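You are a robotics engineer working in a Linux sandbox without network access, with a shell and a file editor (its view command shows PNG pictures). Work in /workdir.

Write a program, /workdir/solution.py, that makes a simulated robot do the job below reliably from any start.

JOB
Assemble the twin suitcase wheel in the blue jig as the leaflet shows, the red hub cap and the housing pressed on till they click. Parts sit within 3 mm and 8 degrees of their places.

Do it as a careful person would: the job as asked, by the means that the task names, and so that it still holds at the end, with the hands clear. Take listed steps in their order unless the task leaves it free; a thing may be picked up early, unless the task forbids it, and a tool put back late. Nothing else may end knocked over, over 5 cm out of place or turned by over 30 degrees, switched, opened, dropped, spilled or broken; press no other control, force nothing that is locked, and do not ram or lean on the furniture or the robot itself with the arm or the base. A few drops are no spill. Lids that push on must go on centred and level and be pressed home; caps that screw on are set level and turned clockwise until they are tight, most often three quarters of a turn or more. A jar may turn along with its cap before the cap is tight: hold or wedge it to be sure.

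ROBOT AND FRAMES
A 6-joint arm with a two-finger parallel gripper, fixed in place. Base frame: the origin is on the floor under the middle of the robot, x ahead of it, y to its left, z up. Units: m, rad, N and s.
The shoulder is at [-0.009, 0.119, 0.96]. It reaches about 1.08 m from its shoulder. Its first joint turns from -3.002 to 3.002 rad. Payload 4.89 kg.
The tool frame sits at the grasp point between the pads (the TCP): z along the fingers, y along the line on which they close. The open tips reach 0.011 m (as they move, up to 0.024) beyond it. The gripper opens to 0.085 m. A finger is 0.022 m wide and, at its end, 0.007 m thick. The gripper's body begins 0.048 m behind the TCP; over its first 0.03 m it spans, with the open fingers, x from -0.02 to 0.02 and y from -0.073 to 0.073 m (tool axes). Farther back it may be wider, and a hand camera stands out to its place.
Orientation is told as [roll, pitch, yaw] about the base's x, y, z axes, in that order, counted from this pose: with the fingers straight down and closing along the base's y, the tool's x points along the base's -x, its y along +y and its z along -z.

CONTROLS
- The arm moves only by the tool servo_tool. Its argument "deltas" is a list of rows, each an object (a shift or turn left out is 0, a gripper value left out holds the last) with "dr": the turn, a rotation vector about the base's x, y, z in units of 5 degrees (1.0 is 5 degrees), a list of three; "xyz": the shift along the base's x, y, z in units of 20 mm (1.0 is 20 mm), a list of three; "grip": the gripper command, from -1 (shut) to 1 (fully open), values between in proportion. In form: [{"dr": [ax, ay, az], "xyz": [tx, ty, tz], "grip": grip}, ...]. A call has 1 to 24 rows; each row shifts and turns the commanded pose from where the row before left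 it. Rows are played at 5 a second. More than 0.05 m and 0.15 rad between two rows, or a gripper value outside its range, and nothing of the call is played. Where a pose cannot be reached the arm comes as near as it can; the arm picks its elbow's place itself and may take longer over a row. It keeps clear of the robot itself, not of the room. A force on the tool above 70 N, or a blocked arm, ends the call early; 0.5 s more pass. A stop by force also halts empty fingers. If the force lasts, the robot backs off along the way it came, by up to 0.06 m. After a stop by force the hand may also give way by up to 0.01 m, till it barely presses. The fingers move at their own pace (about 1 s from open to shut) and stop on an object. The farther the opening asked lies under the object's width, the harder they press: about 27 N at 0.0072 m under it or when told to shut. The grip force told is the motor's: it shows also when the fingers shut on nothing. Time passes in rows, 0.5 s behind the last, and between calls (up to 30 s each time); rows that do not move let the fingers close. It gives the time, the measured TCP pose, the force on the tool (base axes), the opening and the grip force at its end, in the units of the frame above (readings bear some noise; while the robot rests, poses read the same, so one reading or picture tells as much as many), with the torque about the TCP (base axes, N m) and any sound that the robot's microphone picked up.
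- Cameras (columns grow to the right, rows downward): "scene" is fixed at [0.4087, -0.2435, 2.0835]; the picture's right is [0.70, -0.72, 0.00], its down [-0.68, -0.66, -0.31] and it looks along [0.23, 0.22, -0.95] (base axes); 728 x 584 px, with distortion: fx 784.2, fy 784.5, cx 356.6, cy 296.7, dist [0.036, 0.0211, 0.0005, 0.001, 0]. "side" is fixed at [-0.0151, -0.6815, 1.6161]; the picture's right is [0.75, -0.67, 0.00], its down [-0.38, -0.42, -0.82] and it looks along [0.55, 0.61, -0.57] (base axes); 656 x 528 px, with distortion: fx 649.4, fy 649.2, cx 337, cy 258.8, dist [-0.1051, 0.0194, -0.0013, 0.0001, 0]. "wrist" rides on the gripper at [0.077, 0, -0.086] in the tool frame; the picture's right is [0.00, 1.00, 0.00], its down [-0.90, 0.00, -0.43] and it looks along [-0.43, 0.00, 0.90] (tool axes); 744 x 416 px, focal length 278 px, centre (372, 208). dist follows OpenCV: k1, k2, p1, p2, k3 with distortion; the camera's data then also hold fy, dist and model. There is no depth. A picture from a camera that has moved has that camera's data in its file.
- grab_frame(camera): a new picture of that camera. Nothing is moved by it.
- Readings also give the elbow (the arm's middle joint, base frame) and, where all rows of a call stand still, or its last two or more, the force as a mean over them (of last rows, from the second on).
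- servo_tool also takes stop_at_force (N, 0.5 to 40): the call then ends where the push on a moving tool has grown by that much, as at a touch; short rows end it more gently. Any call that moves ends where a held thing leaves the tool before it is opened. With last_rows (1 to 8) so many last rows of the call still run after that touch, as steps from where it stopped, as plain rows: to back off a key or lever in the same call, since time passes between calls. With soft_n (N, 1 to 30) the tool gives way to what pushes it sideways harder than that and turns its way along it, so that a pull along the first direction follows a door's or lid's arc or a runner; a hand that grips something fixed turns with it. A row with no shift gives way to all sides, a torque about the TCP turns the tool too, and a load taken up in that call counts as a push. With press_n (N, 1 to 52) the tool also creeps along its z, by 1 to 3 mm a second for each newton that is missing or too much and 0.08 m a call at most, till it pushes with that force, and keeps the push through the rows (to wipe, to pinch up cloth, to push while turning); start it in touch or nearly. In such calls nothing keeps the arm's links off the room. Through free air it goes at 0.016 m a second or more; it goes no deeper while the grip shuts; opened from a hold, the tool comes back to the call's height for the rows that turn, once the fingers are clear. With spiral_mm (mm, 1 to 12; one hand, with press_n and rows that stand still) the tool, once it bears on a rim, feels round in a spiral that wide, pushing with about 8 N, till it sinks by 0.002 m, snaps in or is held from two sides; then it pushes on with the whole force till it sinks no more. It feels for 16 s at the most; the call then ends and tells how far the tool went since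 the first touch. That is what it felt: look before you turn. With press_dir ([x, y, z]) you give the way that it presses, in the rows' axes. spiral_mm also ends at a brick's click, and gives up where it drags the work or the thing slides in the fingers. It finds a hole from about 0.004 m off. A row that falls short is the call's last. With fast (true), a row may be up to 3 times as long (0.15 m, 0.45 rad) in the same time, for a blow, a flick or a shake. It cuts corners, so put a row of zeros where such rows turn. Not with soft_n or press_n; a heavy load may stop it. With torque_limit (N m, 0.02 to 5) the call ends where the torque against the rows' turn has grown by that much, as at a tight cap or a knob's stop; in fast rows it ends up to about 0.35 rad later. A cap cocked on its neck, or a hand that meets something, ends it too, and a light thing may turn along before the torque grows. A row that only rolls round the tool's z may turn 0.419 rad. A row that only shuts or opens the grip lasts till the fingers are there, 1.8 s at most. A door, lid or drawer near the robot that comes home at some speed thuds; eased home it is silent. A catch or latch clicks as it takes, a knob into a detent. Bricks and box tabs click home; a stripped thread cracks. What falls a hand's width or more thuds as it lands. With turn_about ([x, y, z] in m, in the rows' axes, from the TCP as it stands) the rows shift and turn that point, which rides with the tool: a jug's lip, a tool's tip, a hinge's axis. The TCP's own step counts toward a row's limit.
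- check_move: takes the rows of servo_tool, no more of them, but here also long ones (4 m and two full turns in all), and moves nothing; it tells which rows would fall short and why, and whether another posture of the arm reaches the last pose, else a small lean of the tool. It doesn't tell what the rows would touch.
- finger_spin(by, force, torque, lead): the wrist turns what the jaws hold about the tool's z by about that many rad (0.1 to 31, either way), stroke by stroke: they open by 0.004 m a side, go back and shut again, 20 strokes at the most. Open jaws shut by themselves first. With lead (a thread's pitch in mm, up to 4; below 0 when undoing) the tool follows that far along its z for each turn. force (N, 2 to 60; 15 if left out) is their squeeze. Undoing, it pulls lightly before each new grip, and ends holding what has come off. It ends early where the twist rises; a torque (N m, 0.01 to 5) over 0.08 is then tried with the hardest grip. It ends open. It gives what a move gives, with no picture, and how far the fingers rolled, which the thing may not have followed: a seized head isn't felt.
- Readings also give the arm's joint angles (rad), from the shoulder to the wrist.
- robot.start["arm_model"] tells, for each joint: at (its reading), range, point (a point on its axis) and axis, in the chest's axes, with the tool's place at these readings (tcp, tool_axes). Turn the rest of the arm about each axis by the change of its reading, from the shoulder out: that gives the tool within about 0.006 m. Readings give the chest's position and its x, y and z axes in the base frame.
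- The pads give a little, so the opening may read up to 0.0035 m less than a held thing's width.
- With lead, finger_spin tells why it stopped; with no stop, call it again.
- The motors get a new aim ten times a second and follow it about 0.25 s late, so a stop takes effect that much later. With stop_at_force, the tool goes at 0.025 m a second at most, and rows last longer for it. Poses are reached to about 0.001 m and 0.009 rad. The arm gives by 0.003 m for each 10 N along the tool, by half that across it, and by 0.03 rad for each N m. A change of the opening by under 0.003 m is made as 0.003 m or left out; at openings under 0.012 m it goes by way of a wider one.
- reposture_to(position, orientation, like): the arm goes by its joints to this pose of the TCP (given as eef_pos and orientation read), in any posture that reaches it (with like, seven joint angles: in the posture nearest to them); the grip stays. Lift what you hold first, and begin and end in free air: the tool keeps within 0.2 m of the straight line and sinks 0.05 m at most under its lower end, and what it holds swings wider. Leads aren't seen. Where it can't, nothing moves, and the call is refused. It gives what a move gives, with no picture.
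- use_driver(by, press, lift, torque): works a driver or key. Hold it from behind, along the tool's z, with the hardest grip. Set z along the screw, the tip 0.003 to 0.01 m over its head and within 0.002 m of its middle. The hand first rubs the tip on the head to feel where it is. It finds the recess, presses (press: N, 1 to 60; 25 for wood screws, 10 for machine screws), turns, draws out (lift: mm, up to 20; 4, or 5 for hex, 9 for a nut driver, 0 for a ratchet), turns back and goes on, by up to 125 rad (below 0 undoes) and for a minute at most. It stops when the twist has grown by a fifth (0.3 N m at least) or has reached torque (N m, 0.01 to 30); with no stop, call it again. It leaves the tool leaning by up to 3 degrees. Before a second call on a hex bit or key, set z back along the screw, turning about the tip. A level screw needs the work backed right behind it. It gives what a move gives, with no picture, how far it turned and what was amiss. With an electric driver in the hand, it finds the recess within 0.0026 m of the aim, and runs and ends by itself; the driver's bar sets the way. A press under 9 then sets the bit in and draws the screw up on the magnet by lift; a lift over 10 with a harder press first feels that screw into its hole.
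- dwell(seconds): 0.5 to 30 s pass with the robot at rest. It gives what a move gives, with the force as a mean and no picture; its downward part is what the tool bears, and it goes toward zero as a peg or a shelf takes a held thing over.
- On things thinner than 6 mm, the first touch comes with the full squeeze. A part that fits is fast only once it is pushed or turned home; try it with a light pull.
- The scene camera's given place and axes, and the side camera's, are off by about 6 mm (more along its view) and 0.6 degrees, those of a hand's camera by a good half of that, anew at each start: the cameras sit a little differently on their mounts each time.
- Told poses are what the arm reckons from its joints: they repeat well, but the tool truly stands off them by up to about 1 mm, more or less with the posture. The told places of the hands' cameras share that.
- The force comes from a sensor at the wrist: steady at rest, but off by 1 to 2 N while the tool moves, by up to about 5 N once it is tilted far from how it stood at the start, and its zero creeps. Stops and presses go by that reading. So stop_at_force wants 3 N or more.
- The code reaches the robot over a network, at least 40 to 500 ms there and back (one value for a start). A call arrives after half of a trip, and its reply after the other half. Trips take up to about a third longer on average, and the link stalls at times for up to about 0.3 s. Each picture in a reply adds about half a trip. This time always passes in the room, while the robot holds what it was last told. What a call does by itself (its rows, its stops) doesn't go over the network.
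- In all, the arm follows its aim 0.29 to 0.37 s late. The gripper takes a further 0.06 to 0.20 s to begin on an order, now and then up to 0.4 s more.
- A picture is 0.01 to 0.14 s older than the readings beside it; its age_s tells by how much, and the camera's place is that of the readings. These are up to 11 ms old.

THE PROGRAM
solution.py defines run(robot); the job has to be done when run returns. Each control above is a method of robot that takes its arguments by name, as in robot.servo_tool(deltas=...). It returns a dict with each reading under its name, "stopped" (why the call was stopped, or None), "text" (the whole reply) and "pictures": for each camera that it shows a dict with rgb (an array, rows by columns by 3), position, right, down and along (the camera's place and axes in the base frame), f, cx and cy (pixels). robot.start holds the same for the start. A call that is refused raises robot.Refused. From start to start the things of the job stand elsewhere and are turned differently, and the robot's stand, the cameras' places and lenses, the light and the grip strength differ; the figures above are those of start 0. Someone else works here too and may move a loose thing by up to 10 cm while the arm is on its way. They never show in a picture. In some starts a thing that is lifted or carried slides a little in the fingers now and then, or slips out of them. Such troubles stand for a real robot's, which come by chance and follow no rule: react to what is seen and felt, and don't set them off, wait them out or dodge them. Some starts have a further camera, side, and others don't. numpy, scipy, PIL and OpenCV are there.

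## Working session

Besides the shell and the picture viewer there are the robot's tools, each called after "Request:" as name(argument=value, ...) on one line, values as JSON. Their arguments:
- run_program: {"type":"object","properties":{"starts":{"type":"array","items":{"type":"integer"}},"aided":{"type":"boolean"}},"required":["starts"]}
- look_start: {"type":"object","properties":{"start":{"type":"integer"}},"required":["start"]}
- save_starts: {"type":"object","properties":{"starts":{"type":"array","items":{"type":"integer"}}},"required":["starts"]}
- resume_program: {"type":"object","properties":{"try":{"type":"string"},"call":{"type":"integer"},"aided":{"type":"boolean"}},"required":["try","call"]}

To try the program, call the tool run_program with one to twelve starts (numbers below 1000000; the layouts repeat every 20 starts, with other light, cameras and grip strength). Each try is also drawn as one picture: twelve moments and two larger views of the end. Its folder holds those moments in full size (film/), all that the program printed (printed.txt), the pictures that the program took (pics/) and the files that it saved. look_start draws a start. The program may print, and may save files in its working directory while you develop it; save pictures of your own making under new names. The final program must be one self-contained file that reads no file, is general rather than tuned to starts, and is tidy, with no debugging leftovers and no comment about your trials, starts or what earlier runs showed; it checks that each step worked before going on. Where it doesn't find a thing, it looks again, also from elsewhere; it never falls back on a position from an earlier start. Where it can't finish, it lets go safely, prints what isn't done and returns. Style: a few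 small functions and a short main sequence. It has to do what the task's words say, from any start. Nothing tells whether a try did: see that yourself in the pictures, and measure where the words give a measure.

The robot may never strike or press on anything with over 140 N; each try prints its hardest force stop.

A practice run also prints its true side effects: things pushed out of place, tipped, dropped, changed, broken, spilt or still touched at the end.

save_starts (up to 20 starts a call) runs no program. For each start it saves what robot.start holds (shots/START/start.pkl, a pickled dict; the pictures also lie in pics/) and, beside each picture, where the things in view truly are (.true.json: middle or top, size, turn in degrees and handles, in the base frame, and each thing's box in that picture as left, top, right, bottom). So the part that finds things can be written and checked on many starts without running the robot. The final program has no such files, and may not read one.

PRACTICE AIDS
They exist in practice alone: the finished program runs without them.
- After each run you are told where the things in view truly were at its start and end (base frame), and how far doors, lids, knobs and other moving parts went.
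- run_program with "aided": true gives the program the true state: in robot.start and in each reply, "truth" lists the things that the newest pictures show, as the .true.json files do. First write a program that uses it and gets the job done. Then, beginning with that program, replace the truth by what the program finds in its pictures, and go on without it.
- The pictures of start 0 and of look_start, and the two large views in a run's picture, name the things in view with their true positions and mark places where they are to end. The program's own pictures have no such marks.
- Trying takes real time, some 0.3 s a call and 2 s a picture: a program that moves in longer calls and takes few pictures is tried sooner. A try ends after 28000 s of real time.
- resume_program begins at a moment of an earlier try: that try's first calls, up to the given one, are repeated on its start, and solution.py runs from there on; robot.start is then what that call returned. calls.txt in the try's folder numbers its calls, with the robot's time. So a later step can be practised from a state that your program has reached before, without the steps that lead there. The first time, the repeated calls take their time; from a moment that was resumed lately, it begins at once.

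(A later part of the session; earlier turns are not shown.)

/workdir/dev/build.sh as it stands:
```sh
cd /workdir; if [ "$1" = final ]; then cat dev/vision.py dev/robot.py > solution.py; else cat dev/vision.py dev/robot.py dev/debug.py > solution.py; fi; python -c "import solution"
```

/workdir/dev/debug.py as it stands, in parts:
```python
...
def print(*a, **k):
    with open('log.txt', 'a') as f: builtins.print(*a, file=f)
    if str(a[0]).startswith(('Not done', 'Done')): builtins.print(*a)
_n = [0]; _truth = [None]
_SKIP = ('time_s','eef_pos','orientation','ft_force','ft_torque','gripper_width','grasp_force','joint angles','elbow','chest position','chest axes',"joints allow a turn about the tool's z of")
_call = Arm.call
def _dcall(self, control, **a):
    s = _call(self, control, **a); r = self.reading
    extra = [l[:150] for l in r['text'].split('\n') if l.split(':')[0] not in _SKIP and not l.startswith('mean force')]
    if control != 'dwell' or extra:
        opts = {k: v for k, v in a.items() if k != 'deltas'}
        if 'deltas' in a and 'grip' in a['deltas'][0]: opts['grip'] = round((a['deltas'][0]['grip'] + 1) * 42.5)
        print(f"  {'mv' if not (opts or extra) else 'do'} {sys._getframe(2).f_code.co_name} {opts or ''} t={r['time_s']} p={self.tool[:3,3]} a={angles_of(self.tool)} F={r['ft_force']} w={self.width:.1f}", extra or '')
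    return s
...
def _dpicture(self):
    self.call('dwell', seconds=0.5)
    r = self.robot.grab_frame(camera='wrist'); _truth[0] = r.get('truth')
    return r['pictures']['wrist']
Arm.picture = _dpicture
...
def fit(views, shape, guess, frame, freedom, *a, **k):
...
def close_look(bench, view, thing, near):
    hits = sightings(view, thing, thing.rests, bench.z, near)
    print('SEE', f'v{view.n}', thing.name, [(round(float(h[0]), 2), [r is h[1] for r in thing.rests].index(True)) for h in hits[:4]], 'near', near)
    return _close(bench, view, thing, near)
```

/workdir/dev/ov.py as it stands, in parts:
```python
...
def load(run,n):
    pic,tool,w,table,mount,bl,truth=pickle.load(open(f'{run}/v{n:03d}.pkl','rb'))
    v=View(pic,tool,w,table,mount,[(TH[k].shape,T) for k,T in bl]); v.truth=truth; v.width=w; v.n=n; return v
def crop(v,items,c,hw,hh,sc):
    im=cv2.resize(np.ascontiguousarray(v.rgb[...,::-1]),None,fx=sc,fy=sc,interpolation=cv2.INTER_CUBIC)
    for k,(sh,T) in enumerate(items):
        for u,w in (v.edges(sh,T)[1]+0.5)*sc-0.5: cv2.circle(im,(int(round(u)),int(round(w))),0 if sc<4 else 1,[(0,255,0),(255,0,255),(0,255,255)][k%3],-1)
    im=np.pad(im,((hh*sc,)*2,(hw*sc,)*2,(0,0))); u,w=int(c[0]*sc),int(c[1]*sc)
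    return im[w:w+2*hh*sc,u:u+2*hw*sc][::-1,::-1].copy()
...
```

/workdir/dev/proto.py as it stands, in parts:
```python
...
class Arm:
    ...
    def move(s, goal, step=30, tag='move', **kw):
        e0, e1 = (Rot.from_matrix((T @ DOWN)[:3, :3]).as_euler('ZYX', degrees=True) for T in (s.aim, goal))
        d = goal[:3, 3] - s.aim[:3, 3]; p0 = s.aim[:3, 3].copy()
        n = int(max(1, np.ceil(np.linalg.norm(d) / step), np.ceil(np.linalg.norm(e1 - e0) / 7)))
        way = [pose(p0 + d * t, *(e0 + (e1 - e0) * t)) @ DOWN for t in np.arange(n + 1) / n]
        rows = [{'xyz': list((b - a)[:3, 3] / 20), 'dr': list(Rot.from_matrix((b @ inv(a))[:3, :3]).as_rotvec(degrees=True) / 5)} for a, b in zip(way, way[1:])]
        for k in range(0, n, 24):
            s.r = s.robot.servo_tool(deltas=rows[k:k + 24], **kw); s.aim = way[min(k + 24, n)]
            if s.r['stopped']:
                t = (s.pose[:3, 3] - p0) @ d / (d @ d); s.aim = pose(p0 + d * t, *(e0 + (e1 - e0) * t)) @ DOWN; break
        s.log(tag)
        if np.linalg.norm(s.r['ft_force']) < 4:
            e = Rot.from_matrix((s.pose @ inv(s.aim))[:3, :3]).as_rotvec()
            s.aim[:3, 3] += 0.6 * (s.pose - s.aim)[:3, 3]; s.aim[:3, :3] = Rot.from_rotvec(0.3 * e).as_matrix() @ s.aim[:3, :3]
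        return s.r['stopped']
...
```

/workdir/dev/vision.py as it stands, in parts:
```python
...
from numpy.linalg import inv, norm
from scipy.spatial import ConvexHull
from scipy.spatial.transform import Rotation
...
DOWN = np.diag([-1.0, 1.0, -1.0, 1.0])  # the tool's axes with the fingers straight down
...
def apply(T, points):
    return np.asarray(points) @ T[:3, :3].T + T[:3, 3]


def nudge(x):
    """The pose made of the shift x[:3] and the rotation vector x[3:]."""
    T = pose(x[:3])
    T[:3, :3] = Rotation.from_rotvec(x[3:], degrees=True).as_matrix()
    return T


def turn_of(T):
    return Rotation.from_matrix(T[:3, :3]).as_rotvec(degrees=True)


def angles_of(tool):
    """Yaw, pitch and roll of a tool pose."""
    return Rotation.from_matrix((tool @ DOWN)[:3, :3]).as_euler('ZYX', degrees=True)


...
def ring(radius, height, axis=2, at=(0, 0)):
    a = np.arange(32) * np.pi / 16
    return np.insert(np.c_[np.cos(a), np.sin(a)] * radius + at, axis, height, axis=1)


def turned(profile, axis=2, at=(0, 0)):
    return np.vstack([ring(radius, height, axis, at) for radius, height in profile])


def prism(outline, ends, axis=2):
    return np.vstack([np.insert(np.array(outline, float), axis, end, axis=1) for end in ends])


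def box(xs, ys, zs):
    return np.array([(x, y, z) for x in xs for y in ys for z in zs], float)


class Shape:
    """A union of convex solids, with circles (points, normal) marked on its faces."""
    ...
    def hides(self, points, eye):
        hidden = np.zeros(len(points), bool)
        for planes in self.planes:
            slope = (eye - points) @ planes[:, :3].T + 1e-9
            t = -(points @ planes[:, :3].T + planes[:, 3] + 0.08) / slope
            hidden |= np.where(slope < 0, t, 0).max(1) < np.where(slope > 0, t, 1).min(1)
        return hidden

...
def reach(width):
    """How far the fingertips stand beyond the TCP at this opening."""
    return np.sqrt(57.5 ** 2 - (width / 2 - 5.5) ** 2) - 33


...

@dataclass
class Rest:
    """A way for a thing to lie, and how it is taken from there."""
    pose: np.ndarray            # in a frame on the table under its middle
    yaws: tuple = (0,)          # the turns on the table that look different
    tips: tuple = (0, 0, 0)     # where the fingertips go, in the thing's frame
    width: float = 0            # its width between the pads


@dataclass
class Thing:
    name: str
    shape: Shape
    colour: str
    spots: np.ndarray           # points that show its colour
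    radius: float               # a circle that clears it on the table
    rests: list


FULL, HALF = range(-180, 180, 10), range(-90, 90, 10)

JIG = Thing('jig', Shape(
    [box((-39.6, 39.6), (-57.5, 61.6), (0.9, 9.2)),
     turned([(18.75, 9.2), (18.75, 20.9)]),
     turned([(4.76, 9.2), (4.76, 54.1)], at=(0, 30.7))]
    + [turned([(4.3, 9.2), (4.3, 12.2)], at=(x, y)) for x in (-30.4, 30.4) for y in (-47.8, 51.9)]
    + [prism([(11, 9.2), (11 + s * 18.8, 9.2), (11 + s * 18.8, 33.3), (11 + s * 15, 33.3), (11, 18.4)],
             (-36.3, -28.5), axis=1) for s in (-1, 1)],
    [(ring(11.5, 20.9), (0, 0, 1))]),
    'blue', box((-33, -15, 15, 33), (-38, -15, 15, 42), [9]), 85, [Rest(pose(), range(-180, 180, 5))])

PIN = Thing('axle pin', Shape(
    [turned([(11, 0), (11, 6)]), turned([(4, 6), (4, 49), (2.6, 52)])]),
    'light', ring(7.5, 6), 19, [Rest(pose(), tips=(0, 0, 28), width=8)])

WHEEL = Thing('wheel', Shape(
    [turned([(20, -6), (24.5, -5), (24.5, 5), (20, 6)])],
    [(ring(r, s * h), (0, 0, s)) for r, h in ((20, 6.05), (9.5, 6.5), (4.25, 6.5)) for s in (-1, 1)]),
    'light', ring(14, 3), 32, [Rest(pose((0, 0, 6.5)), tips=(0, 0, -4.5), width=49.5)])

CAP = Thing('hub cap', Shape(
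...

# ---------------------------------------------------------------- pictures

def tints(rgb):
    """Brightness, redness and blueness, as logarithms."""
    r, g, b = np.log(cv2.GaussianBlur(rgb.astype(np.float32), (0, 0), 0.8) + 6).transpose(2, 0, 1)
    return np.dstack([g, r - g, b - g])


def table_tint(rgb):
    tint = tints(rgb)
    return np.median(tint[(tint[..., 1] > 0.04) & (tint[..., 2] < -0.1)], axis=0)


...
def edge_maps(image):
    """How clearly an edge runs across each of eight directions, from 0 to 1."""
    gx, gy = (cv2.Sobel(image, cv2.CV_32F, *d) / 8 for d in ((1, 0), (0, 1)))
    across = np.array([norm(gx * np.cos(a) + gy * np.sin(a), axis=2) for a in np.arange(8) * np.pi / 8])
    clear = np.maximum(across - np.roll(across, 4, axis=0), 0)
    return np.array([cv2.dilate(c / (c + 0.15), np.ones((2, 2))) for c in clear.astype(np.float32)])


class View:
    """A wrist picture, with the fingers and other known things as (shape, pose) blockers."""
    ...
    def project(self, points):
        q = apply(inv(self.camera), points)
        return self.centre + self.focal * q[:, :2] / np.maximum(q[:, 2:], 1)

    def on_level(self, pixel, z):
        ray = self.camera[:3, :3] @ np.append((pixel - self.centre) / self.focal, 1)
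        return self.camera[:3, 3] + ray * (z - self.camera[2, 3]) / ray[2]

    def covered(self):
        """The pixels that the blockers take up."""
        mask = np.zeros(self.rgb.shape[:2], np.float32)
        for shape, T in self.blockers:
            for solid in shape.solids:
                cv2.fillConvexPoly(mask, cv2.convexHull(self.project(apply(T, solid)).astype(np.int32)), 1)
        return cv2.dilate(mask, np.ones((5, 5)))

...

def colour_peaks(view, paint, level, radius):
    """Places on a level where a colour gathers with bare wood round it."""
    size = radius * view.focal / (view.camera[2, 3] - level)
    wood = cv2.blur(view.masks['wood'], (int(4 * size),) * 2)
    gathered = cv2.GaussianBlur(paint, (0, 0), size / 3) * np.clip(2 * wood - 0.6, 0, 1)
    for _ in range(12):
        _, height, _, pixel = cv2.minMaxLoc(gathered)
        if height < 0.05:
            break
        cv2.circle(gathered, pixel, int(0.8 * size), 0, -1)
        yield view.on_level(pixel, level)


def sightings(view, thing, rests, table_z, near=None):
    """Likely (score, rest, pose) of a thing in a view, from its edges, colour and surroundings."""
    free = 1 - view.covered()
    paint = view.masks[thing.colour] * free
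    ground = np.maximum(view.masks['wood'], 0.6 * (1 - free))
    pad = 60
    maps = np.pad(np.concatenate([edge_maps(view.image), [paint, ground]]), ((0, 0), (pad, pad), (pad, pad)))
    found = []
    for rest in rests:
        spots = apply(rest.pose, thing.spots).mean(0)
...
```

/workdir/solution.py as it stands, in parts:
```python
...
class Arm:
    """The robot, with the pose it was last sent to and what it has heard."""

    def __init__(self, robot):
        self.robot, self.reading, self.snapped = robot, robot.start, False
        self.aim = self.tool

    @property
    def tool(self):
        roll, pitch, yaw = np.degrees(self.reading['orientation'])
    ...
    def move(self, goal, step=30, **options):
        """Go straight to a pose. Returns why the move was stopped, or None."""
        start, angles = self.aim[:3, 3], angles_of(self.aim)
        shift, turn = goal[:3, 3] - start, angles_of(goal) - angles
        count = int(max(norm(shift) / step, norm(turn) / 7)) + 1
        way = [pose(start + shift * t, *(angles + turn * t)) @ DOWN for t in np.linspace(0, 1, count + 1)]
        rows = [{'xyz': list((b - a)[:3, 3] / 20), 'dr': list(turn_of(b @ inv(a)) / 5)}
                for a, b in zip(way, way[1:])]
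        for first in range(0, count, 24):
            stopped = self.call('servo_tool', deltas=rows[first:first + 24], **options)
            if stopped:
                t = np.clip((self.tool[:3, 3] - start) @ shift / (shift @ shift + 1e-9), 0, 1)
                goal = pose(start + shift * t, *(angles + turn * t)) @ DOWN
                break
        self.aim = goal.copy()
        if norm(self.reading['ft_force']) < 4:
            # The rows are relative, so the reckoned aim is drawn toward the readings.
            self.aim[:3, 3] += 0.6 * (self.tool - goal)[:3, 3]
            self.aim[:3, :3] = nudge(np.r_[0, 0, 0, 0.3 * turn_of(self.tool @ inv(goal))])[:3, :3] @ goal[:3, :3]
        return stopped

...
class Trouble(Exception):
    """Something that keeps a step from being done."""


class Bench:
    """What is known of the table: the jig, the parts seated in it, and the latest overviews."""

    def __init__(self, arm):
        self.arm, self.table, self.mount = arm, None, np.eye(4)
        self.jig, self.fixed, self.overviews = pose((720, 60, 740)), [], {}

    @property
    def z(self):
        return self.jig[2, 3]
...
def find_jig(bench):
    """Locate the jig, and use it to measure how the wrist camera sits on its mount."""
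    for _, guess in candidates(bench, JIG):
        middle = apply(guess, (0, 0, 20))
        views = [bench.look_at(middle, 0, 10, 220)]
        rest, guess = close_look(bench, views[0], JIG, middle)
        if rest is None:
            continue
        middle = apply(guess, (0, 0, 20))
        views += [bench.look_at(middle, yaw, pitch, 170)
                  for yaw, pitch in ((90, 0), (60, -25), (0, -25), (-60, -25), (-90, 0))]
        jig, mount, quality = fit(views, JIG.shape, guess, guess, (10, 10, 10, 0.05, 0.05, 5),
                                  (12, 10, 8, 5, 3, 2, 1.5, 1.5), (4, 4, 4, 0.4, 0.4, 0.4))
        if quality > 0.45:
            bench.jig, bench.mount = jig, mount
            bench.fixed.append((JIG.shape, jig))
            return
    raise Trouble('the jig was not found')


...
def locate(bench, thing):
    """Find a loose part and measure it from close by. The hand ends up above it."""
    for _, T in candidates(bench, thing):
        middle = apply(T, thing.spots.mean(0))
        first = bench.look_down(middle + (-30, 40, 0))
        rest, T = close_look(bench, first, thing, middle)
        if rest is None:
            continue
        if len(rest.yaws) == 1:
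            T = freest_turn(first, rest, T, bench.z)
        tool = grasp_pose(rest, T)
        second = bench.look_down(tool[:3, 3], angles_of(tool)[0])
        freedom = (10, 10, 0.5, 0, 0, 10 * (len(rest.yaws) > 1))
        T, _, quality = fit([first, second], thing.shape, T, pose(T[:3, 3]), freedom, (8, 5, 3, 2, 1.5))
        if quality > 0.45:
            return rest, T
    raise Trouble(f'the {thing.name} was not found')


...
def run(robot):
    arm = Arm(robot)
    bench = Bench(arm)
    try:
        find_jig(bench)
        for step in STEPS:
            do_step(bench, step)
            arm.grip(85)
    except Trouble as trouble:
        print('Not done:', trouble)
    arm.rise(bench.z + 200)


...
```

```bash
cd /workdir; python - <<'E'
s=open('dev/vision.py').read()
a=s.index('@dataclass\nclass Rest'); b=s.index('# ---------------------------------------------------------------- pictures')
s=s[:a]+'''FULL, HALF, ROUND = range(-180, 180, 10), range(-90, 90, 10), [0]


@dataclass
class Rest:
    """A way for a thing to lie, and how it is taken from there.

    The fingers close along the x axis of the frame in which its pose is given.
    """
    pose: np.ndarray            # in a frame on the table under its middle
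    yaws: range                 # the turns of that frame that look different
    colour: str
    spots: np.ndarray           # points of the thing that show that colour
    radius: float               # a circle round it that shows bare ground
    tips: tuple = (0, 0, 0)     # where the fingertips go, in that frame
    width: float = 0            # its width between the pads
    lean: float = 0             # the hand's pitch for taking it


@dataclass
class Thing:
    name: str
    shape: Shape
    rests: list


JIG = Thing('jig', Shape(
    [box((-39.6, 39.6), (-57.5, 61.6), (0.9, 9.2)),
     turned([(18.75, 9.2), (18.75, 20.9)]),
     turned([(4.76, 9.2), (4.76, 54.1)], at=(0, 30.7))]
    + [turned([(4.3, 9.2), (4.3, 12.2)], at=(x, y)) for x in (-30.4, 30.4) for y in (-47.8, 51.9)]
    + [prism([(11, 9.2), (11 + s * 18.8, 9.2), (11 + s * 18.8, 33.3), (11 + s * 15, 33.3), (11, 18.4)],
             (-36.3, -28.5), axis=1) for s in (-1, 1)],
    [(ring(11.5, 20.9), (0, 0, 1))]),
    [Rest(pose(), range(-180, 180, 5), 'blue', box((-33, -15, 15, 33), (-38, -15, 15, 42), [9]), 85)])

PIN = Thing('axle pin', Shape(
    [turned([(11, 0), (11, 6)]), turned([(4, 6), (4, 49), (2.6, 52)])]),
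    [Rest(pose(), ROUND, 'light', ring(7.5, 6), 19, (0, 0, 28), 8),
     Rest(pose((0, -24, 11.8), roll=-99.2), FULL, 'light',
          np.vstack([box((-5, 0, 5), [-8], [3]), box([0], [-3], range(10, 50, 4))]), 34, (0, 11, 4.4), 8, -20)])

WHEEL = Thing('wheel', Shape(
    [turned([(20, -6), (24.5, -5), (24.5, 5), (20, 6)])],
    [(ring(r, s * h), (0, 0, s)) for r, h in ((20, 6.05), (9.5, 6.5), (4.25, 6.5)) for s in (-1, 1)]),
    [Rest(pose((0, 0, 6.5)), ROUND, 'light', ring(14, 3), 32, (0, 0, 2), 49.5)])

CAP = Thing('hub cap', Shape(
    [turned([(10.75, 0), (10.75, 8.3), (10.5, 9.1), (10, 9.8), (9.2, 10.4), (8, 10.8)])]),
    [Rest(pose(), ROUND, 'red', ring(7, 5), 19, (0, 0, 2), 21.5)])

FORK = Thing('fork', Shape(
    [turned([(11, -5.5), (11, 5.5)]),
     prism([(-9.9, -2), (9.9, -2), (25.2, -29.5), (-3.2, -29.5)], (-5.4, 5.4)),
     turned([(16, -29.4), (16, -37)], 1, (11, 0)),
     turned([(5, -37), (5, -60.3), (3.3, -64)], 1, (11, 0))],
    [(ring(4.2, s * 5.5), (0, 0, s)) for s in (-1, 1)]),
    [Rest(pose((-7, 19, 28)), FULL, 'dark',
          np.vstack([ring(8, 0), ring(9, 0, at=(8, -20)), ring(12, -33, 1, (11, 0))]), 42, (4, -17, 24), 32)])

BEARING = Thing('thrust bearing', Shape(
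    [turned([(16.5, -5), (16.5, 5)], 1)],
    [(ring(6.25, s * 5, 1), (0, s, 0)) for s in (-1, 1)]),
    [Rest(pose((0, 0, 22.5)), HALF, 'glint', box(range(-9, 10, 3), (-3, 3), [15]), 25, (0, -5, 17.5), 33),
     Rest(pose((0, 0, 5), roll=-90), ROUND, 'light', ring(11, -5, 1), 25, (0, -5, 4.8), 33, -20)])

HOUSING = Thing('housing', Shape(
    [prism([(-19.1, 0), (19.1, 0), (22.8, -27), (-22.8, -27)], (-19.4, 19.4)),
     box((-29, 29), (-31, -27), (-20, 20))],
    [(ring(5.5, 0, 1), (0, 1, 0))]),
    [Rest(pose((0, 16, 20)), FULL, 'dark', box((-17, 0, 17), (-4, -15, -27), (-16, 16)), 45, (0, 2, 12), 45)])


'''+s[b:]
a=s.index('def sightings')
s=s[:a]+'''@dataclass
class Sighting:
    score: float
    rest: Rest
    foot: np.ndarray            # the frame on the table that its rest refers to

    @property
    def pose(self):
        return self.foot @ self.rest.pose


def sightings(view, thing, table_z, near=None):
    """Likely poses of a thing in a view, judged by its edges, colour and surroundings."""
    free = 1 - view.covered()
    ground = np.max([view.masks['wood'], 0.7 * view.masks['blue'], 0.6 * (1 - free)], axis=0)
    edges, pad, found = edge_maps(view.image), 60, []
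    for rest in thing.rests:
        paint = view.masks[rest.colour] * free
        maps = np.pad(np.concatenate([edges, [paint, ground]]), ((0, 0), (pad, pad), (pad, pad)))
        level = table_z + apply(rest.pose, rest.spots)[:, 2].mean()
        for peak in colour_peaks(view, paint, level, rest.radius):
            if near is not None and norm(peak[:2] - near[:2]) > 50:
                continue
            half = min(int(max(8, 0.45 * rest.radius) * view.focal / norm(peak - view.camera[:3, 3])), pad)
            windows = sliding_window_view(maps, (2 * half + 1,) * 2, axis=(1, 2))

            def mean_of(layer, pixels):
                u, v = (view.index(pixels) + pad - half).T
                return windows[layer, v, u].mean(0)

            tries = []
            for yaw in rest.yaws:
                foot = pose((*peak[:2], table_z), yaw)
                T = foot @ rest.pose
                colour = mean_of(8, view.project(apply(T, rest.spots)))
                if colour.max() < 0.4:
                    continue
                _, pixels, normals = view.edges(thing.shape, T, most=120)
                if len(pixels) < 25:
                    continue
                halo = apply(foot, ring(rest.radius, 0))
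                halo = halo[~thing.shape.hides(apply(inv(T), halo), apply(inv(T), view.camera[:3, 3]))]
                bare = np.minimum(1, mean_of(9, view.project(halo)) / 0.85)
                layers = np.round(np.arctan2(normals[:, 1], normals[:, 0]) * 8 / np.pi).astype(int) % 8
                score = mean_of(layers, pixels) * np.sqrt(colour * bare)
                shift = np.array(np.unravel_index(score.argmax(), score.shape))[::-1] - half
                moved = view.on_level(view.project([peak])[0] + shift, level) - peak
                tries.append(Sighting(score.max(), rest, pose(moved) @ foot))
            found += best_first(tries)[:1]
    return best_first(found)


def best_first(found):
    return sorted(found, key=lambda sighting: -sighting.score)
'''
s=s.replace('''    def on_level(self''','''    def index(self, pixels):
        return np.clip(pixels, 0, 2 * self.centre - 1).round().astype(int)

    def shows_wood(self, points):
        """Which points lie in free air, as bare wood is seen behind them."""
        pixels = self.project(points)
        u, v = self.index(pixels).T
        return (self.masks['wood'][v, u] > 0) & (abs(pixels - self.centre) < self.centre).all(1)

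    def on_level(self''')
s=s.replace("""        for shape, T in self.blockers:
            for solid in shape.solids:
                cv2.fill""","""        for shape, T in self.blockers:
            for solid in shape.solids if shape is not JIG.shape else ():
                cv2.fill""").replace('"""The pixels that the blockers take up."""','"""The pixels taken up by blockers other than the jig, on which a part may lie."""')
s=s.replace("wood = cv2.blur(view.masks['wood'], (int(4 * size),) * 2)","wood = cv2.blur(view.masks['wood'] + 0.5 * view.masks['blue'], (int(4 * size),) * 2)")
open('dev/vision.py','w').write(s)
E
cat > dev/robot.py <<'E'


# ---------------------------------------------------------------- the arm

def upright(tool):
    """The tool's pose with most of its lean taken out."""
    yaw, pitch, roll = angles_of(tool)
    return pose(tool[:3, 3], yaw, np.clip(pitch, -26, 26), roll) @ DOWN


class Arm:
    """The robot, with the pose it was last sent to and what it has heard."""

    def __init__(self, robot):
        self.robot, self.reading, self.snapped = robot, robot.start, False
        self.aim = self.tool

    @property
    def tool(self):
        roll, pitch, yaw = np.degrees(self.reading['orientation'])
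        return pose(np.array(self.reading['eef_pos']) * 1000, yaw, pitch, roll) @ DOWN

    @property
    def width(self):
        return self.reading['gripper_width'] * 1000

    def call(self, control, **arguments):
        self.reading = getattr(self.robot, control)(**arguments)
        heard = [line for line in self.reading['text'].splitlines() if line.startswith('heard')]
        self.snapped |= any('snap' in line or 'click' in line for line in heard)
        return self.reading['stopped']

    def move(self, goal, step=30, **options):
        """Go straight to a pose. Returns why the move was stopped, or None."""
        start, angles = self.aim[:3, 3], angles_of(self.aim)
        shift, turn = goal[:3, 3] - start, angles_of(goal) - angles
        count = int(max(norm(shift) / step, norm(turn) / 7)) + 1
        way = [pose(start + shift * t, *(angles + turn * t)) @ DOWN for t in np.linspace(0, 1, count + 1)]
        rows = [{'xyz': list((b - a)[:3, 3] / 20), 'dr': list(turn_of(b @ inv(a)) / 5)}
                for a, b in zip(way, way[1:])]
        for first in range(0, count, 24):
            if stopped := self.call('servo_tool', deltas=rows[first:first + 24], **options):
                self.aim = self.tool
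                return stopped
        self.aim = goal.copy()
        if not options:
            # The rows are relative, so in free air the reckoned aim is drawn toward the readings.
            self.aim[:3, 3] += 0.6 * (self.tool - goal)[:3, 3]
            self.aim[:3, :3] = nudge(np.r_[0, 0, 0, 0.3 * turn_of(self.tool @ inv(goal))])[:3, :3] @ goal[:3, :3]

    def settle(self, goal):
        for _ in range(4):
            stopped = self.move(goal)
            if stopped or norm((self.tool - goal)[:3, 3]) < 0.6:
                return stopped

    def rise(self, z):
        if z > self.aim[2, 3] + 1:
            return self.move(pose((0, 0, z - self.aim[2, 3])) @ self.aim, 15)

    def travel(self, goal, z):
        """Go up to height z, across with the hand nearly upright, and down to the goal."""
        if stopped := self.rise(z):
            return stopped
        above = pose((0, 0, max(0, z - goal[2, 3]))) @ goal
        for leg, step in ((upright(self.aim), 30), (upright(above), 30), (above, 30), (goal, 15)):
            if norm((leg - self.aim)[:3, 3]) > 2 or norm(turn_of(leg @ inv(self.aim))) > 2:
                if stopped := self.move(leg, step):
                    return stopped

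    def grip(self, width):
        self.call('servo_tool', deltas=[{'grip': float(np.clip(width / 42.5 - 1, -1, 1))}])

    def press(self, way, forces):
        """Push harder and harder till a snap is heard, then back off."""
        for force in forces:
            self.call('servo_tool', deltas=[{}] * 8, press_n=force, press_dir=[float(c) for c in way])
            if self.snapped:
                break
        self.aim = self.tool
        self.move(pose(-(8 + 0.3 * force) * way) @ self.aim, 4)
        self.aim = self.tool

    def picture(self):
        self.call('dwell', seconds=0.5)
        return self.robot.grab_frame(camera='wrist')['pictures']['wrist']


# ---------------------------------------------------------------- finding things

class Trouble(Exception):
    """Something that keeps a step from being done."""


class Bench:
    """What is known of the table: the jig, the parts seated in it, and the latest overviews."""

    def __init__(self, arm):
        self.arm, self.table, self.mount = arm, None, np.eye(4)
        self.jig, self.fixed, self.overviews = pose((720, 60, 740)), [], {}

    @property
    def z(self):
        return self.jig[2, 3]

    def look(self):
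        picture = self.arm.picture()
        if self.table is None:
            self.table = table_tint(picture['rgb'])
        return View(picture, self.arm.tool, self.arm.width, self.table, self.mount, self.fixed)

    def look_from(self, tool):
        """Take a picture from a pose, with the fingers opened out of the way."""
        self.arm.rise(self.z + 105)
        if self.arm.width < 80:
            self.arm.grip(85)
        self.arm.travel(tool, max(tool[2, 3], self.z + 105))
        return self.look()

    def look_at(self, point, yaw, pitch, distance):
        tool = pose(yaw=yaw, pitch=pitch) @ DOWN
        sight = np.array((77, 0, -87)) + distance * np.array((-0.43, 0, 0.903))
        return self.look_from(pose(point - apply(tool, sight)) @ tool)

    def look_down(self, point, yaw=0, height=105):
        return self.look_from(pose((*point[:2], self.z + height), yaw) @ DOWN)

    def overview(self, offset):
        if offset not in self.overviews:
            self.overviews[offset] = self.look_down(self.jig[:2, 3] + offset, height=290)
        return self.overviews[offset]

    def crowding(self, tool, width, views=()):
        """The share of the hand, at this pose, that isn't seen to be in free air."""
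        tip, inner = reach(width), width / 2
        hand = np.vstack([box((-13, 0, 13), (-inner - 10, -inner - 4, inner + 4, inner + 10), (tip - 6, tip - 20)),
                          box((-20, 20), (-inner - 32, inner + 32), (tip - 40, -55)),
                          box((60, 80, 100), (-30, 0, 30), (-70, -100)),
                          turned([(42, -80), (45, -150), (55, -240)])[::4]])
        free = [view.shows_wood(apply(tool, hand)) for view in (*views, *self.overviews.values())]
        return 1 - np.any(free, axis=0).mean()


NEAR_VIEWS = [(-130, 120), (70, 120), (70, -170), (-130, -170)]
FAR_VIEWS = [(-250, -30), (-130, -380), (30, -380), (0, -30), (30, 350), (-130, 350)]


def candidates(bench, thing):
    """Sightings of a thing, best first; when they run out, it looks again and farther afield."""
    for offsets in (NEAR_VIEWS, NEAR_VIEWS, FAR_VIEWS):
        tried = []
        for seen in best_first([seen for offset in offsets
                                for seen in sightings(bench.overview(offset), thing, bench.z)]):
            place = seen.foot[:2, 3]
            if seen.score > 0.6 and len(tried) < 2 and all(norm(place - other) > 40 for other in tried):
                tried.append(place)
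                yield seen
        bench.overviews.clear()


def close_look(bench, view, thing, near):
    found = sightings(view, thing, bench.z, near)
    return found[0] if found and found[0].score > 0.55 else None


def find_jig(bench):
    """Locate the jig, and use it to measure how the wrist camera sits on its mount."""
    for seen in candidates(bench, JIG):
        views = [bench.look_at(apply(seen.foot, (0, 0, 20)), 0, 0, 220)]
        if not (seen := close_look(bench, views[0], JIG, seen.foot[:3, 3])):
            continue
        views += [bench.look_at(apply(seen.foot, (0, 0, 20)), yaw, pitch, 170)
                  for yaw, pitch in ((90, 0), (60, -25), (0, -25), (-60, -25), (-90, 0))]
        jig, mount, quality = fit(views, JIG.shape, seen.foot, seen.foot, (10, 10, 10, 0.05, 0.05, 5),
                                  (12, 10, 8, 5, 3, 2, 1.5, 1.5), (4, 4, 4, 0.4, 0.4, 0.4))
        if quality > 0.45:
            bench.jig, bench.mount = jig, mount
            bench.fixed.append((JIG.shape, jig))
            return
    raise Trouble('the jig was not found')


@dataclass
class Grasp:
    rest: Rest
    foot: np.ndarray
    lean: float
    side: float = 0             # 180 if the camera comes on the other side than usual

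    @property
    def tool(self):
        tips = self.foot @ pose(self.rest.tips, self.side - 90, self.lean)
        return pose((0, 0, 0.19 * (self.rest.lean - self.lean))) @ tips @ DOWN @ pose((0, 0, -reach(self.rest.width)))


def plan_grasp(bench, seen, view):
    """The roomiest way to take a part, if need be only to lay it down better."""
    rest = seen.rest
    turns = {ROUND: range(-180, 180, 15), HALF: (0, 180)}.get(rest.yaws, [0])
    direct = [(0, Grasp(rest, seen.foot @ pose(yaw=turn), rest.lean)) for turn in turns]
    other = [(0.25, Grasp(rest, seen.foot, 0, side)) for side in (0, 180)]

    def cost(option):
        tool = option[1].tool
        yaw = abs(angles_of(tool)[0])
        return option[0] + bench.crowding(tool, rest.width + 16, [view]) + yaw / 1500 + (yaw > 135)

    return min(direct + other, key=cost)[1]


def locate(bench, thing):
    """Find a loose part, measure it from close by, and plan its grasp. The hand ends up above it."""
    for seen in candidates(bench, thing):
        first = bench.look_down(seen.foot[:3, 3] + (-30, 40, 0))
        if not (seen := close_look(bench, first, thing, seen.foot[:3, 3])):
            continue
        grasp = plan_grasp(bench, seen, first)
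        second = bench.look_down(grasp.foot[:3, 3], angles_of(grasp.tool)[0])
        freedom = (10, 10, 0.5, 0, 0, 0 if seen.rest.yaws == ROUND else 10)
        T, _, quality = fit([first, second], thing.shape, grasp.foot @ seen.rest.pose, grasp.foot,
                            freedom, (8, 5, 3, 2, 1.5))
        if quality > 0.45:
            grasp.foot = T @ inv(seen.rest.pose)
            return grasp
    raise Trouble(f'the {thing.name} was not found')


# ---------------------------------------------------------------- handling a part

@dataclass
class Step:
    thing: Thing
    seat: tuple                 # the part's place in the jig
    way: tuple                  # the direction in which it goes on
    travel: float               # how far before its seat it is still clear
    clicks: bool = False


DOWNWARD, ALONG_STEM = (0, 0, -1), (0, 1, 0)
STEPS = [Step(PIN, (0, 0, 16), DOWNWARD, 11),
         Step(WHEEL, (0, 0, 28.5), DOWNWARD, 52),
         Step(FORK, (0, 0, 41), DOWNWARD, 39),
         Step(WHEEL, (0, 0, 53.5), DOWNWARD, 27),
         Step(CAP, (0, 0, 61.5), DOWNWARD, 13, clicks=True),
         Step(BEARING, (11, -42, 41), ALONG_STEM, 33),
         Step(HOUSING, (11, -47, 41), ALONG_STEM, 23, clicks=True)]


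def pick(bench, thing, grasp):
    """Take a part. Returns its pose in the tool's frame, or None for a miss."""
    arm, rest, tool = bench.arm, grasp.rest, grasp.tool
    arm.grip(rest.width + 16)
    arm.settle(pose((0, 0, 55)) @ tool)
    arm.move(tool, 5, stop_at_force=6)
    if arm.tool[2, 3] > tool[2, 3] + 2.5:
        return None
    arm.grip(0)
    if abs(arm.width - rest.width) > 2.5:
        return None
    for view in bench.overviews.values():
        view.blockers.append((thing.shape, grasp.foot @ rest.pose))
    held = inv(arm.tool) @ grasp.foot @ rest.pose
    held[1, 3] = (inv(tool) @ grasp.foot @ rest.pose)[1, 3]
    return held


def in_hand(bench, thing, held):
    view = bench.look()
    frame = view.tool @ pose((0, 0, 12))
    tight, _, q1 = fit([view], thing.shape, view.tool @ held, frame, (1, 0.7, 0.1, 0.1, 0.1, 1), (4, 3, 2, 1.5))
    loose, _, q2 = fit([view], thing.shape, view.tool @ held, frame, (4, 0.7, 4, 0.3, 3, 1), (12, 8, 5, 3, 2, 1.5))
    return inv(view.tool) @ (loose if q2 > q1 + 0.1 else tight)


def lift(bench, thing, held):
    """Raise a held part clear of everything. Returns the tool's height, or None if it was lost."""
    arm = bench.arm
    z = bench.z + 85 + apply(held, thing.shape.points)[:, 2].max()
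    return None if arm.move(pose((0, 0, 15)) @ arm.aim, 5) or arm.rise(z) else z


def lay_down(bench, thing, rest, held):
    """Put a held part down on a bare stretch of the table, turned so that it is easy to take."""
    arm = bench.arm
    spots = [bench.jig @ pose((x, y, 0), yaw) for x in range(-160, 1, 40) for y in range(-200, 281, 40)
             for yaw in (0, 45, 90)]

    def cost(spot):
        patch = apply(spot, turned([(r, 0) for r in (15, 35, 55)]))
        bare = np.any([view.shows_wood(patch) for view in bench.overviews.values()], axis=0).mean()
        far = norm((spot - arm.tool)[:2, 3]) / 5000
        return bench.crowding(spot @ rest.pose @ inv(held), rest.width + 14) - 2 * bare + far

    tool = min(spots, key=cost) @ rest.pose @ inv(held)
    if (z := lift(bench, thing, held)) and not arm.travel(pose((0, 0, 12)) @ tool, z):
        arm.move(pose((0, 0, -1)) @ tool, 2, stop_at_force=4)


def put_on(bench, step, held):
    arm, thing = bench.arm, step.thing
    seat, way = bench.jig @ pose(step.seat), bench.jig[:3, :3] @ step.way
    spare = max(0, angles_of(seat @ inv(held))[1] - 74)
    seat = seat @ pose(roll=-spare)
    entry = pose(-step.travel * way) @ seat
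    if not (z := lift(bench, thing, held)):
        return False
    held = in_hand(bench, thing, held)
    if arm.travel(entry @ inv(held), z):
        return False
    held = in_hand(bench, thing, held)
    if arm.settle(entry @ inv(held)):
        return False
    arm.move(pose(3 * way) @ seat @ inv(held), 2, stop_at_force=6)
    short = (seat - arm.tool @ held)[:3, 3] @ way
    print('short', round(short, 1))
    return True


def press_home(bench, step):
    """Push on the part's back with the shut fingers till it clicks."""
    arm = bench.arm
    seat, way = bench.jig @ pose(step.seat), bench.jig[:3, :3] @ step.way
    if step.thing is CAP:
        touch = seat @ pose((0, 0, 11), yaw=-90) @ DOWN @ pose((0, 0, -reach(0)))
    else:
        touch = seat @ pose((0, -31.5, -2), yaw=-90, pitch=10) @ DOWN @ pose((-11, 0, -reach(0)))
    arm.rise(bench.z + 110)
    arm.grip(0)
    arm.travel(pose(-6 * way) @ touch, bench.z + 110)
    arm.settle(pose(-6 * way) @ touch)
    arm.move(pose(4 * way) @ touch, 2, stop_at_force=4)
    arm.press(way, (15, 27, 38, 50))


def seated(bench, step):
    seat = bench.jig @ pose(step.seat)
    view = bench.look_at(apply(bench.jig, (0, -20, 40)), 0, -15, 180)
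    T, _, quality = fit([view], step.thing.shape, seat, seat, (1, 1, 1, 1, 1, 1) + 3 * abs(np.r_[step.way, 0, 0, 0]))
    return quality > 0.45


def do_step(bench, step):
    arm, thing = bench.arm, step.thing
    for _ in range(8):
        arm.snapped = False
        grasp = locate(bench, thing)
        held = pick(bench, thing, grasp)
        done = False
        if held is not None and (grasp.side or grasp.lean != grasp.rest.lean):
            lay_down(bench, thing, grasp.rest, held)
        elif held is not None:
            done = put_on(bench, step, held)
        arm.grip(grasp.rest.width + 14)
        if done and step.clicks and not arm.snapped:
            press_home(bench, step)
        if done and seated(bench, step):
            bench.fixed.append((thing.shape, bench.jig @ pose(step.seat)))
            return
        bench.overviews.clear()
    raise Trouble(f'the {thing.name} could not be put on')


def run(robot):
    arm = Arm(robot)
    bench = Bench(arm)
    try:
        find_jig(bench)
        for step in STEPS:
            do_step(bench, step)
    except Trouble as trouble:
        print('Not done:', trouble)
    arm.rise(bench.z + 200)
E
python - <<'E'
s=open('/workdir/dev/vision.py').read()
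s=s.replace("FULL, HALF, ROUND = range(-180, 180, 10), range(-90, 90, 10), [0]","FULL, HALF, ROUND = range(-180, 180, 10), range(-90, 90, 10), range(1)")
open('/workdir/dev/vision.py','w').write(s)
s=open('/workdir/dev/debug.py').read()
s=s.replace("""    hits = sightings(view, thing, thing.rests, bench.z, near)
    print('SEE', f'v{view.n}', thing.name, [(round(float(h[0]), 2), [r is h[1] for r in thing.rests].index(True)) for h in hits[:4]], 'near', near)""",
"""    hits = sightings(view, thing, bench.z, near)
    print('SEE', f'v{view.n}', thing.name, [(round(float(h.score), 2), [r is h.rest for r in thing.rests].index(True)) for h in hits[:4]], 'near', near)""")
s=s.replace("opts = {k: v for k, v in a.items() if k != 'deltas'}","opts = {k: v for k, v in a.items() if k not in ('deltas', 'press_dir')}")
s=s.replace("l[:150] for l in","l.replace('the force on the tool changed by as much as was asked', 'FS').split('; the commanded')[0][:150] for l in")
s+='''_plan = plan_grasp
def plan_grasp(bench, seen, view):
    g = _plan(bench, seen, view)
    print('PLAN', angles_of(g.tool), 'side', g.side, 'crowd', round(bench.crowding(g.tool, g.rest.width + 16, [view]), 2))
    return g
'''
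open('/workdir/dev/debug.py','w').write(s)
E
sh dev/build.sh; python - <<'E'
import sys; sys.path.insert(0,'/workdir/dev')
from ov import *
np.set_printoptions(precision=1,suppress=True)
print(apply(PIN.rests[1].pose,PIN.shape.solids[0])[:,2].min(),apply(PIN.rests[1].pose,PIN.shape.solids[1])[:,2].min())
for r,ns in (('010_start41',range(13,17)),('011_start43',range(14,18))):
    for n in ns:
        v=load('/workdir/runs/'+r,n); print(r,n,[(round(s.score,2),len(s.rest.yaws),s.foot[:2,3],round(turn_of(s.foot)[2])) for s in sightings(v,PIN,741)[:3]])
E
```

```text
-0.017786041953874232 0.01727674280814462
010_start41 13 [(np.float32(0.7), 36, array([714.7, 126.9]), 10), (np.float32(0.66), 36, array([571.,  92.]), 100), (np.float32(0.62), 36, array([575.9,  87.9]), -10)]
010_start41 14 [(np.float32(0.57), 36, array([716., 132.]), 160), (np.float32(0.56), 36, array([720.3, 135.5]), 110), (np.float32(0.53), 36, array([727.9, 131.8]), 40)]
010_start41 15 [(np.float32(0.67), 36, array([722.1, 120.8]), 100), (np.float32(0.56), 36, array([727.6, 130.1]), -10), (np.float32(0.54), 36, array([722.1, 114.8]), 100)]
010_start41 16 [(np.float32(0.67), 36, array([716.5, 126. ]), -130), (np.float32(0.65), 36, array([570.6,  83.7]), 90), (np.float32(0.6), 36, array([570.7,  79.8]), 90)]
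011_start43 14 [(np.float32(0.69), 36, array([593.8,  82.8]), 40), (np.float32(0.6), 36, array([600.4, 247. ]), -170), (np.float32(0.54), 36, array([581.7, -17.8]), 100)]
011_start43 15 [(np.float32(0.59), 36, array([799.8, 266.8]), -160), (np.float32(0.52), 1, array([814.5, 680.8]), 0), (np.float32(0.49), 1, array([793.4, 256.8]), 0)]
011_start43 16 [(np.float32(0.65), 36, array([798.4, 259.1]), -110), (np.float32(0.56), 36, array([806.4, 254.7]), 90), (np.float32(0.5), 36, array([ 814.5, -158.1]), -170)]
011_start43 17 [(np.float32(0.71), 36, array([594.2,  82.9]), 40), (np.float32(0.68), 36, array([597.1, 239. ]), -110), (np.float32(0.65), 36, array([592.8,  82.6]), 40)]
```

```bash
cd /workdir; python - <<'E'
import sys; sys.path.insert(0,'/workdir/dev')
from ov import *
cols=[]
for r,ns,p in (('010_start41',(13,17,21),(613,206,748)),('011_start43',(14,17,22),(592,84,748))):
    for n in ns:
        v=load('/workdir/runs/'+r,n); c=v.project(np.array([p]))[0]
        a=crop(v,[],c,35,35,4)
        b=bright=(tints(v.rgb)-pickle.load(open(f'runs/{r}/v{n:03d}.pkl','rb'))[3])
        v.rgb=np.dstack([v.masks['light'],v.masks['wood'],v.masks['dark']]).astype(np.uint8)*200
        cols.append(np.vstack([a,crop(v,[],c,35,35,4)]))
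cv2.imwrite('view/a.png',np.hstack(cols))
E
```

```text
(no output)
```

View /workdir/view/a.png

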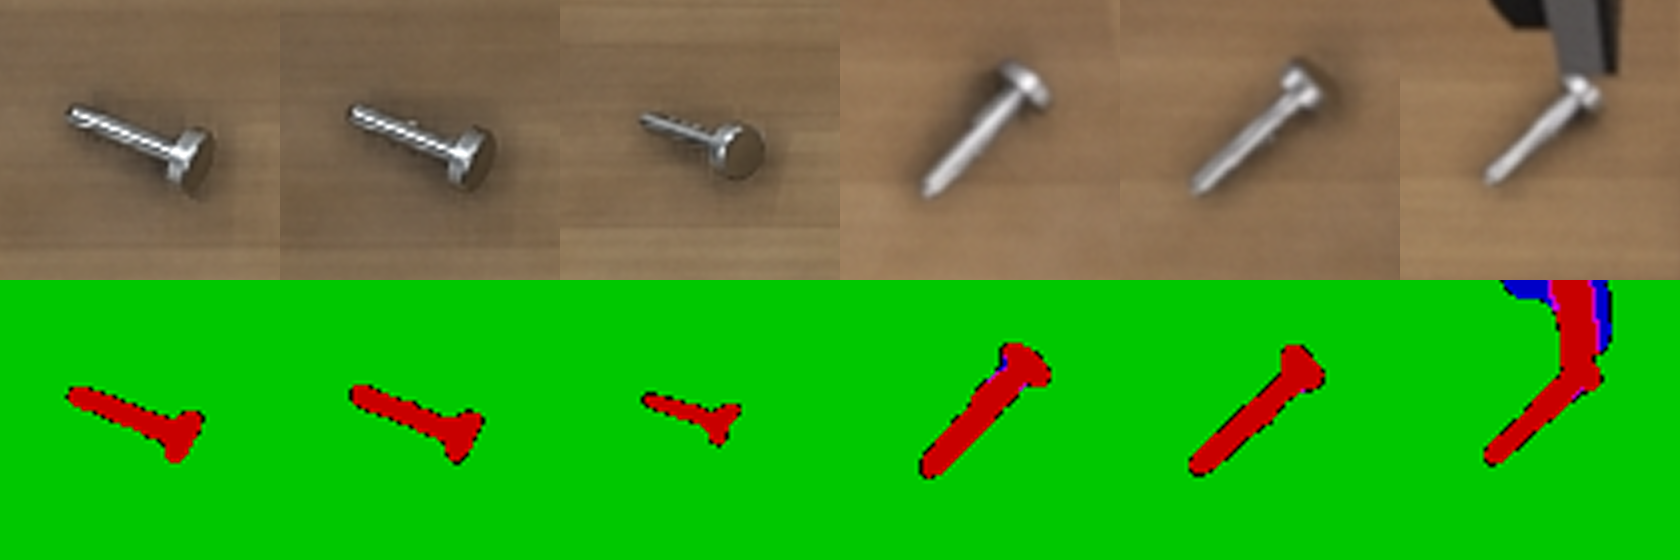

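```bash
cd /workdir; python - <<'E'
import re
s=open('dev/vision.py').read()
s=s.replace("    radius: float               # a circle round it that shows bare ground\n","")
for a,b in (("[9]), 85)","[9]))"),("ring(7.5, 6), 19,","ring(7.5, 6),"),("4))]), 34,","4))]),"),("ring(14, 3), 32,","ring(14, 3),"),("ring(7, 5), 19,","ring(7, 5),"),("(11, 0))]), 42,","(11, 0))]),"),("[15]), 25,","[15]),"),("ring(11, -5, 1), 25,","ring(11, -5, 1),"),("(-16, 16)), 45,","(-16, 16)),")):
    assert a in s,a; s=s.replace(a,b)
s=s.replace("from scipy.spatial import ConvexHull","from scipy.spatial import ConvexHull, cKDTree")
a=s.index('def colour_peaks'); b=s.index('@dataclass\nclass Sighting')
s=s[:a]+'''def colour_peaks(view, paint, level, radius):
    """Places on a level where a colour gathers in a patch, with bare ground round it."""
    size = radius * view.focal / (view.camera[2, 3] - level)
    wide = (int(4 * size),) * 2
    gathered = cv2.GaussianBlur(paint, (0, 0), size / 3) - 1.5 * cv2.blur(paint, wide)
    gathered *= cv2.blur(view.masks['wood'] + 0.5 * view.masks['blue'], wide) > 0.35
    for _ in range(12):
        _, height, _, pixel = cv2.minMaxLoc(gathered)
        if height < 0.05:
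            break
        cv2.circle(gathered, pixel, int(0.8 * size), 0, -1)
        yield view.on_level(pixel, level)


def surroundings(shape, rest):
    """Points on the table just outside a thing that lies at rest."""
    grid = box(range(-80, 81, 5), range(-80, 81, 5), [0])
    gap = cKDTree(apply(rest.pose, shape.points)[:, :2]).query(grid[:, :2])[0]
    return grid[(gap > 5) & (gap < 10)]


'''+s[b:]
s=s.replace("""        for peak in colour_peaks(view, paint, level, rest.radius):""","""        around = surroundings(thing.shape, rest)
        radius = norm(around, axis=1).max()
        for peak in colour_peaks(view, paint, level, radius):""").replace("0.45 * rest.radius","0.45 * radius").replace("halo = apply(foot, ring(rest.radius, 0))","halo = apply(foot, around)")
open('dev/vision.py','w').write(s)
E
cat > dev/t_find.py <<'E'
import pickle, glob, sys, time, numpy as np, cv2
sys.path.insert(0,'dev')
from vision import *
np.set_printoptions(precision=2,suppress=True,linewidth=200)
TH={'axle pin':(PIN,(0,0,26)),'suitcase wheel':(WHEEL,(0,0,0)),'hub cap':(CAP,(0,0,5)),'wheel fork':(FORK,(8,-26.5,0)),'thrust bearing':(BEARING,(0,0,0)),'wheel housing':(HOUSING,(0,-15,0))}
t0=time.time(); G={}
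for d in sorted(glob.glob('runs/00[89]_start*')):
    sv=pickle.load(open(d+'/survey.pkl','rb')); tt=table_tint(sv[0][0]['rgb'])
    views=[View(p,tool,w,tt,np.eye(4)) for p,tool,w,_ in sv]
    truth={(t['name'],tuple(t['centre'])):t for s in sv for t in s[3]}.values()
    js=best_first([s for v in views for s in sightings(v,JIG,740)]); J=js[0].foot
    G.setdefault('jig',[]).append((js[0].score,max([s.score for s in js if norm(s.foot[:2,3]-J[:2,3])>30 or abs(turn_of(s.foot)[2])>20]+[0])))
    for v in views: v.blockers.append((JIG.shape,J))
    for name,(th,c) in TH.items():
        S=[s for v in views for s in sightings(v,th,740)]
        ts=[t for t in truth if t['name']==name]
        def ok(s,t):
            dy=(turn_of(s.foot)[2]-t['yaw']+180)%360-180
            return s.rest is th.rests[0] and norm(apply(s.pose,c)[:2]-np.array(t['centre'][:2])*1000)<20 and (len(s.rest.yaws)==1 or abs(dy)<16)
        G.setdefault(name,[]).append((min(max([s.score for s in S if ok(s,t)]+[0]) for t in ts),max([s.score for s in S if not any(ok(s,t) for t in ts)]+[0])))
for k,g in G.items(): print(k,'\n  good',(np.array(g)[:,0]*100).astype(int),'\n  bad ',(np.array(g)[:,1]*100).astype(int))
print(time.time()-t0)
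E
python - <<'E'
import sys; sys.path.insert(0,'/workdir/dev')
from ov import *
np.set_printoptions(precision=1,suppress=True)
for r,ns in (('010_start41',range(13,17)),('011_start43',range(14,18))):
    for n in ns:
        v=load('/workdir/runs/'+r,n); print(r,n,[(round(float(s.score),2),len(s.rest.yaws),s.foot[:2,3].round().tolist(),round(turn_of(s.foot)[2])) for s in sightings(v,PIN,741)[:3]])
E
timeout 550 python dev/t_find.py
```

```text
010_start41 13 [(0.77, 36, [613.0, 207.0], -20), (0.54, 36, [710.0, 127.0], 0), (0.54, 1, [571.0, 106.0], 0)]
010_start41 14 [(0.58, 36, [952.0, 128.0], 170), (0.54, 1, [979.0, 286.0], 0), (0.49, 36, [796.0, 614.0], -60)]
010_start41 15 [(0.59, 36, [721.0, 119.0], 90), (0.51, 36, [727.0, 118.0], -70), (0.49, 36, [926.0, -103.0], -10)]
010_start41 16 [(0.79, 36, [612.0, 207.0], -20), (0.62, 36, [711.0, 123.0], -130), (0.6, 36, [1077.0, 463.0], 0)]
011_start43 14 [(0.69, 36, [594.0, 83.0], 40), (0.48, 1, [586.0, 251.0], 0), (0.46, 36, [600.0, 247.0], -170)]
011_start43 15 [(0.56, 1, [810.0, 677.0], 0), (0.49, 36, [802.0, 669.0], 110), (0.48, 1, [792.0, 257.0], 0)]
011_start43 16 [(0.66, 36, [798.0, 259.0], -110), (0.58, 36, [808.0, 254.0], 90), (0.46, 36, [889.0, -160.0], 0)]
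011_start43 17 [(0.71, 36, [594.0, 83.0], 40), (0.66, 36, [596.0, 237.0], -110), (0.66, 36, [795.0, 261.0], -130)]
jig 
  good [88 84 85 83 82 82 81 80 80 86 85 84 83 86 84 84 84 87 84 86] 
  bad  [44 40 40 38 41 41 59 67 60 61 39 43 39 47 59 39 38 63 67 66]
axle pin 
  good [87 91 86 85 87 87 84 85 83 91 89 84 80 86 90 89 82 89 92 92] 
  bad  [69 60 71 68 69 64 61 63 64 65 70 64 66 69 67 65 65 63 63 58]
suitcase wheel 
  good [89 89 89 87 89 87 88 86 88 90 90 90 88 91 88 89 86 90 89 88] 
  bad  [53 52 50 50 53 49 52 45 53 54 54 54 61 55 47 68 53 60 54 48]
hub cap 
  good [92 88 91 87 90 86 89 89 85 88 90 92 89 89 87 91 90 88 91 89] 
  bad  [44 43 46 39 43 43 39 39 41 41 55 80 45 47 41 64 42 43 45 42]
wheel fork 
  good [80 74 73 70 80 77 72 74 71 75 73 80 74 80 72 73 68 76 72 77] 
  bad  [58 59 56 56 55 50 52 54 49 59 55 55 51 60 54 49 55 60 50 45]
thrust bearing 
  good [86 85 88 81 83 82 82 86 78 83 83 90 82 87 82 82 78 84 93 84] 
  bad  [75 71 76 69 68 69 69 70 73 67 73 73 69 64 70 68 75 67 72 64]
wheel housing 
  good [82 71 73 77 77 77 71 67 77 78 77 77 73 79 75 72 74 75 65 69] 
  bad  [52 46 53 41 45 47 50 50 49 48 46 68 55 55 45 49 44 62 47 45]
260.12895941734314
```

```bash
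cd /workdir; sed -i 's/score = mean_of(layers, pixels) \* np.sqrt(colour \* bare)/score = mean_of(layers, pixels) * np.sqrt(colour) * bare/' dev/vision.py; sh dev/build.sh; cat > dev/sum.sh <<'E'
for d in "$@"; do echo "== $d $(grep -c . $d/log.txt) lines"; grep "left the tool\|^Not done\|thud\|Traceback\|out of reach\|blocked" $d/log.txt | sed 's/ F=.*w=/ w=/' | cut -c1-170; grep "^short" $d/log.txt | tr '\n' ' ' | sed 's/short//g'; echo; grep "FIT seated" $d/log.txt | sed 's/.*v[0-9]* \(.*\) q=\([0-9.]*\).*/\2/' | tr '\n' ' '; echo "| snaps: $(grep 'snap' $d/log.txt | sed "s/ *do \([a-z_]*\) {\([^}]*\)}.*/\2/" | tr '\n' ';')"; done
E
```

```text
(no output)
```

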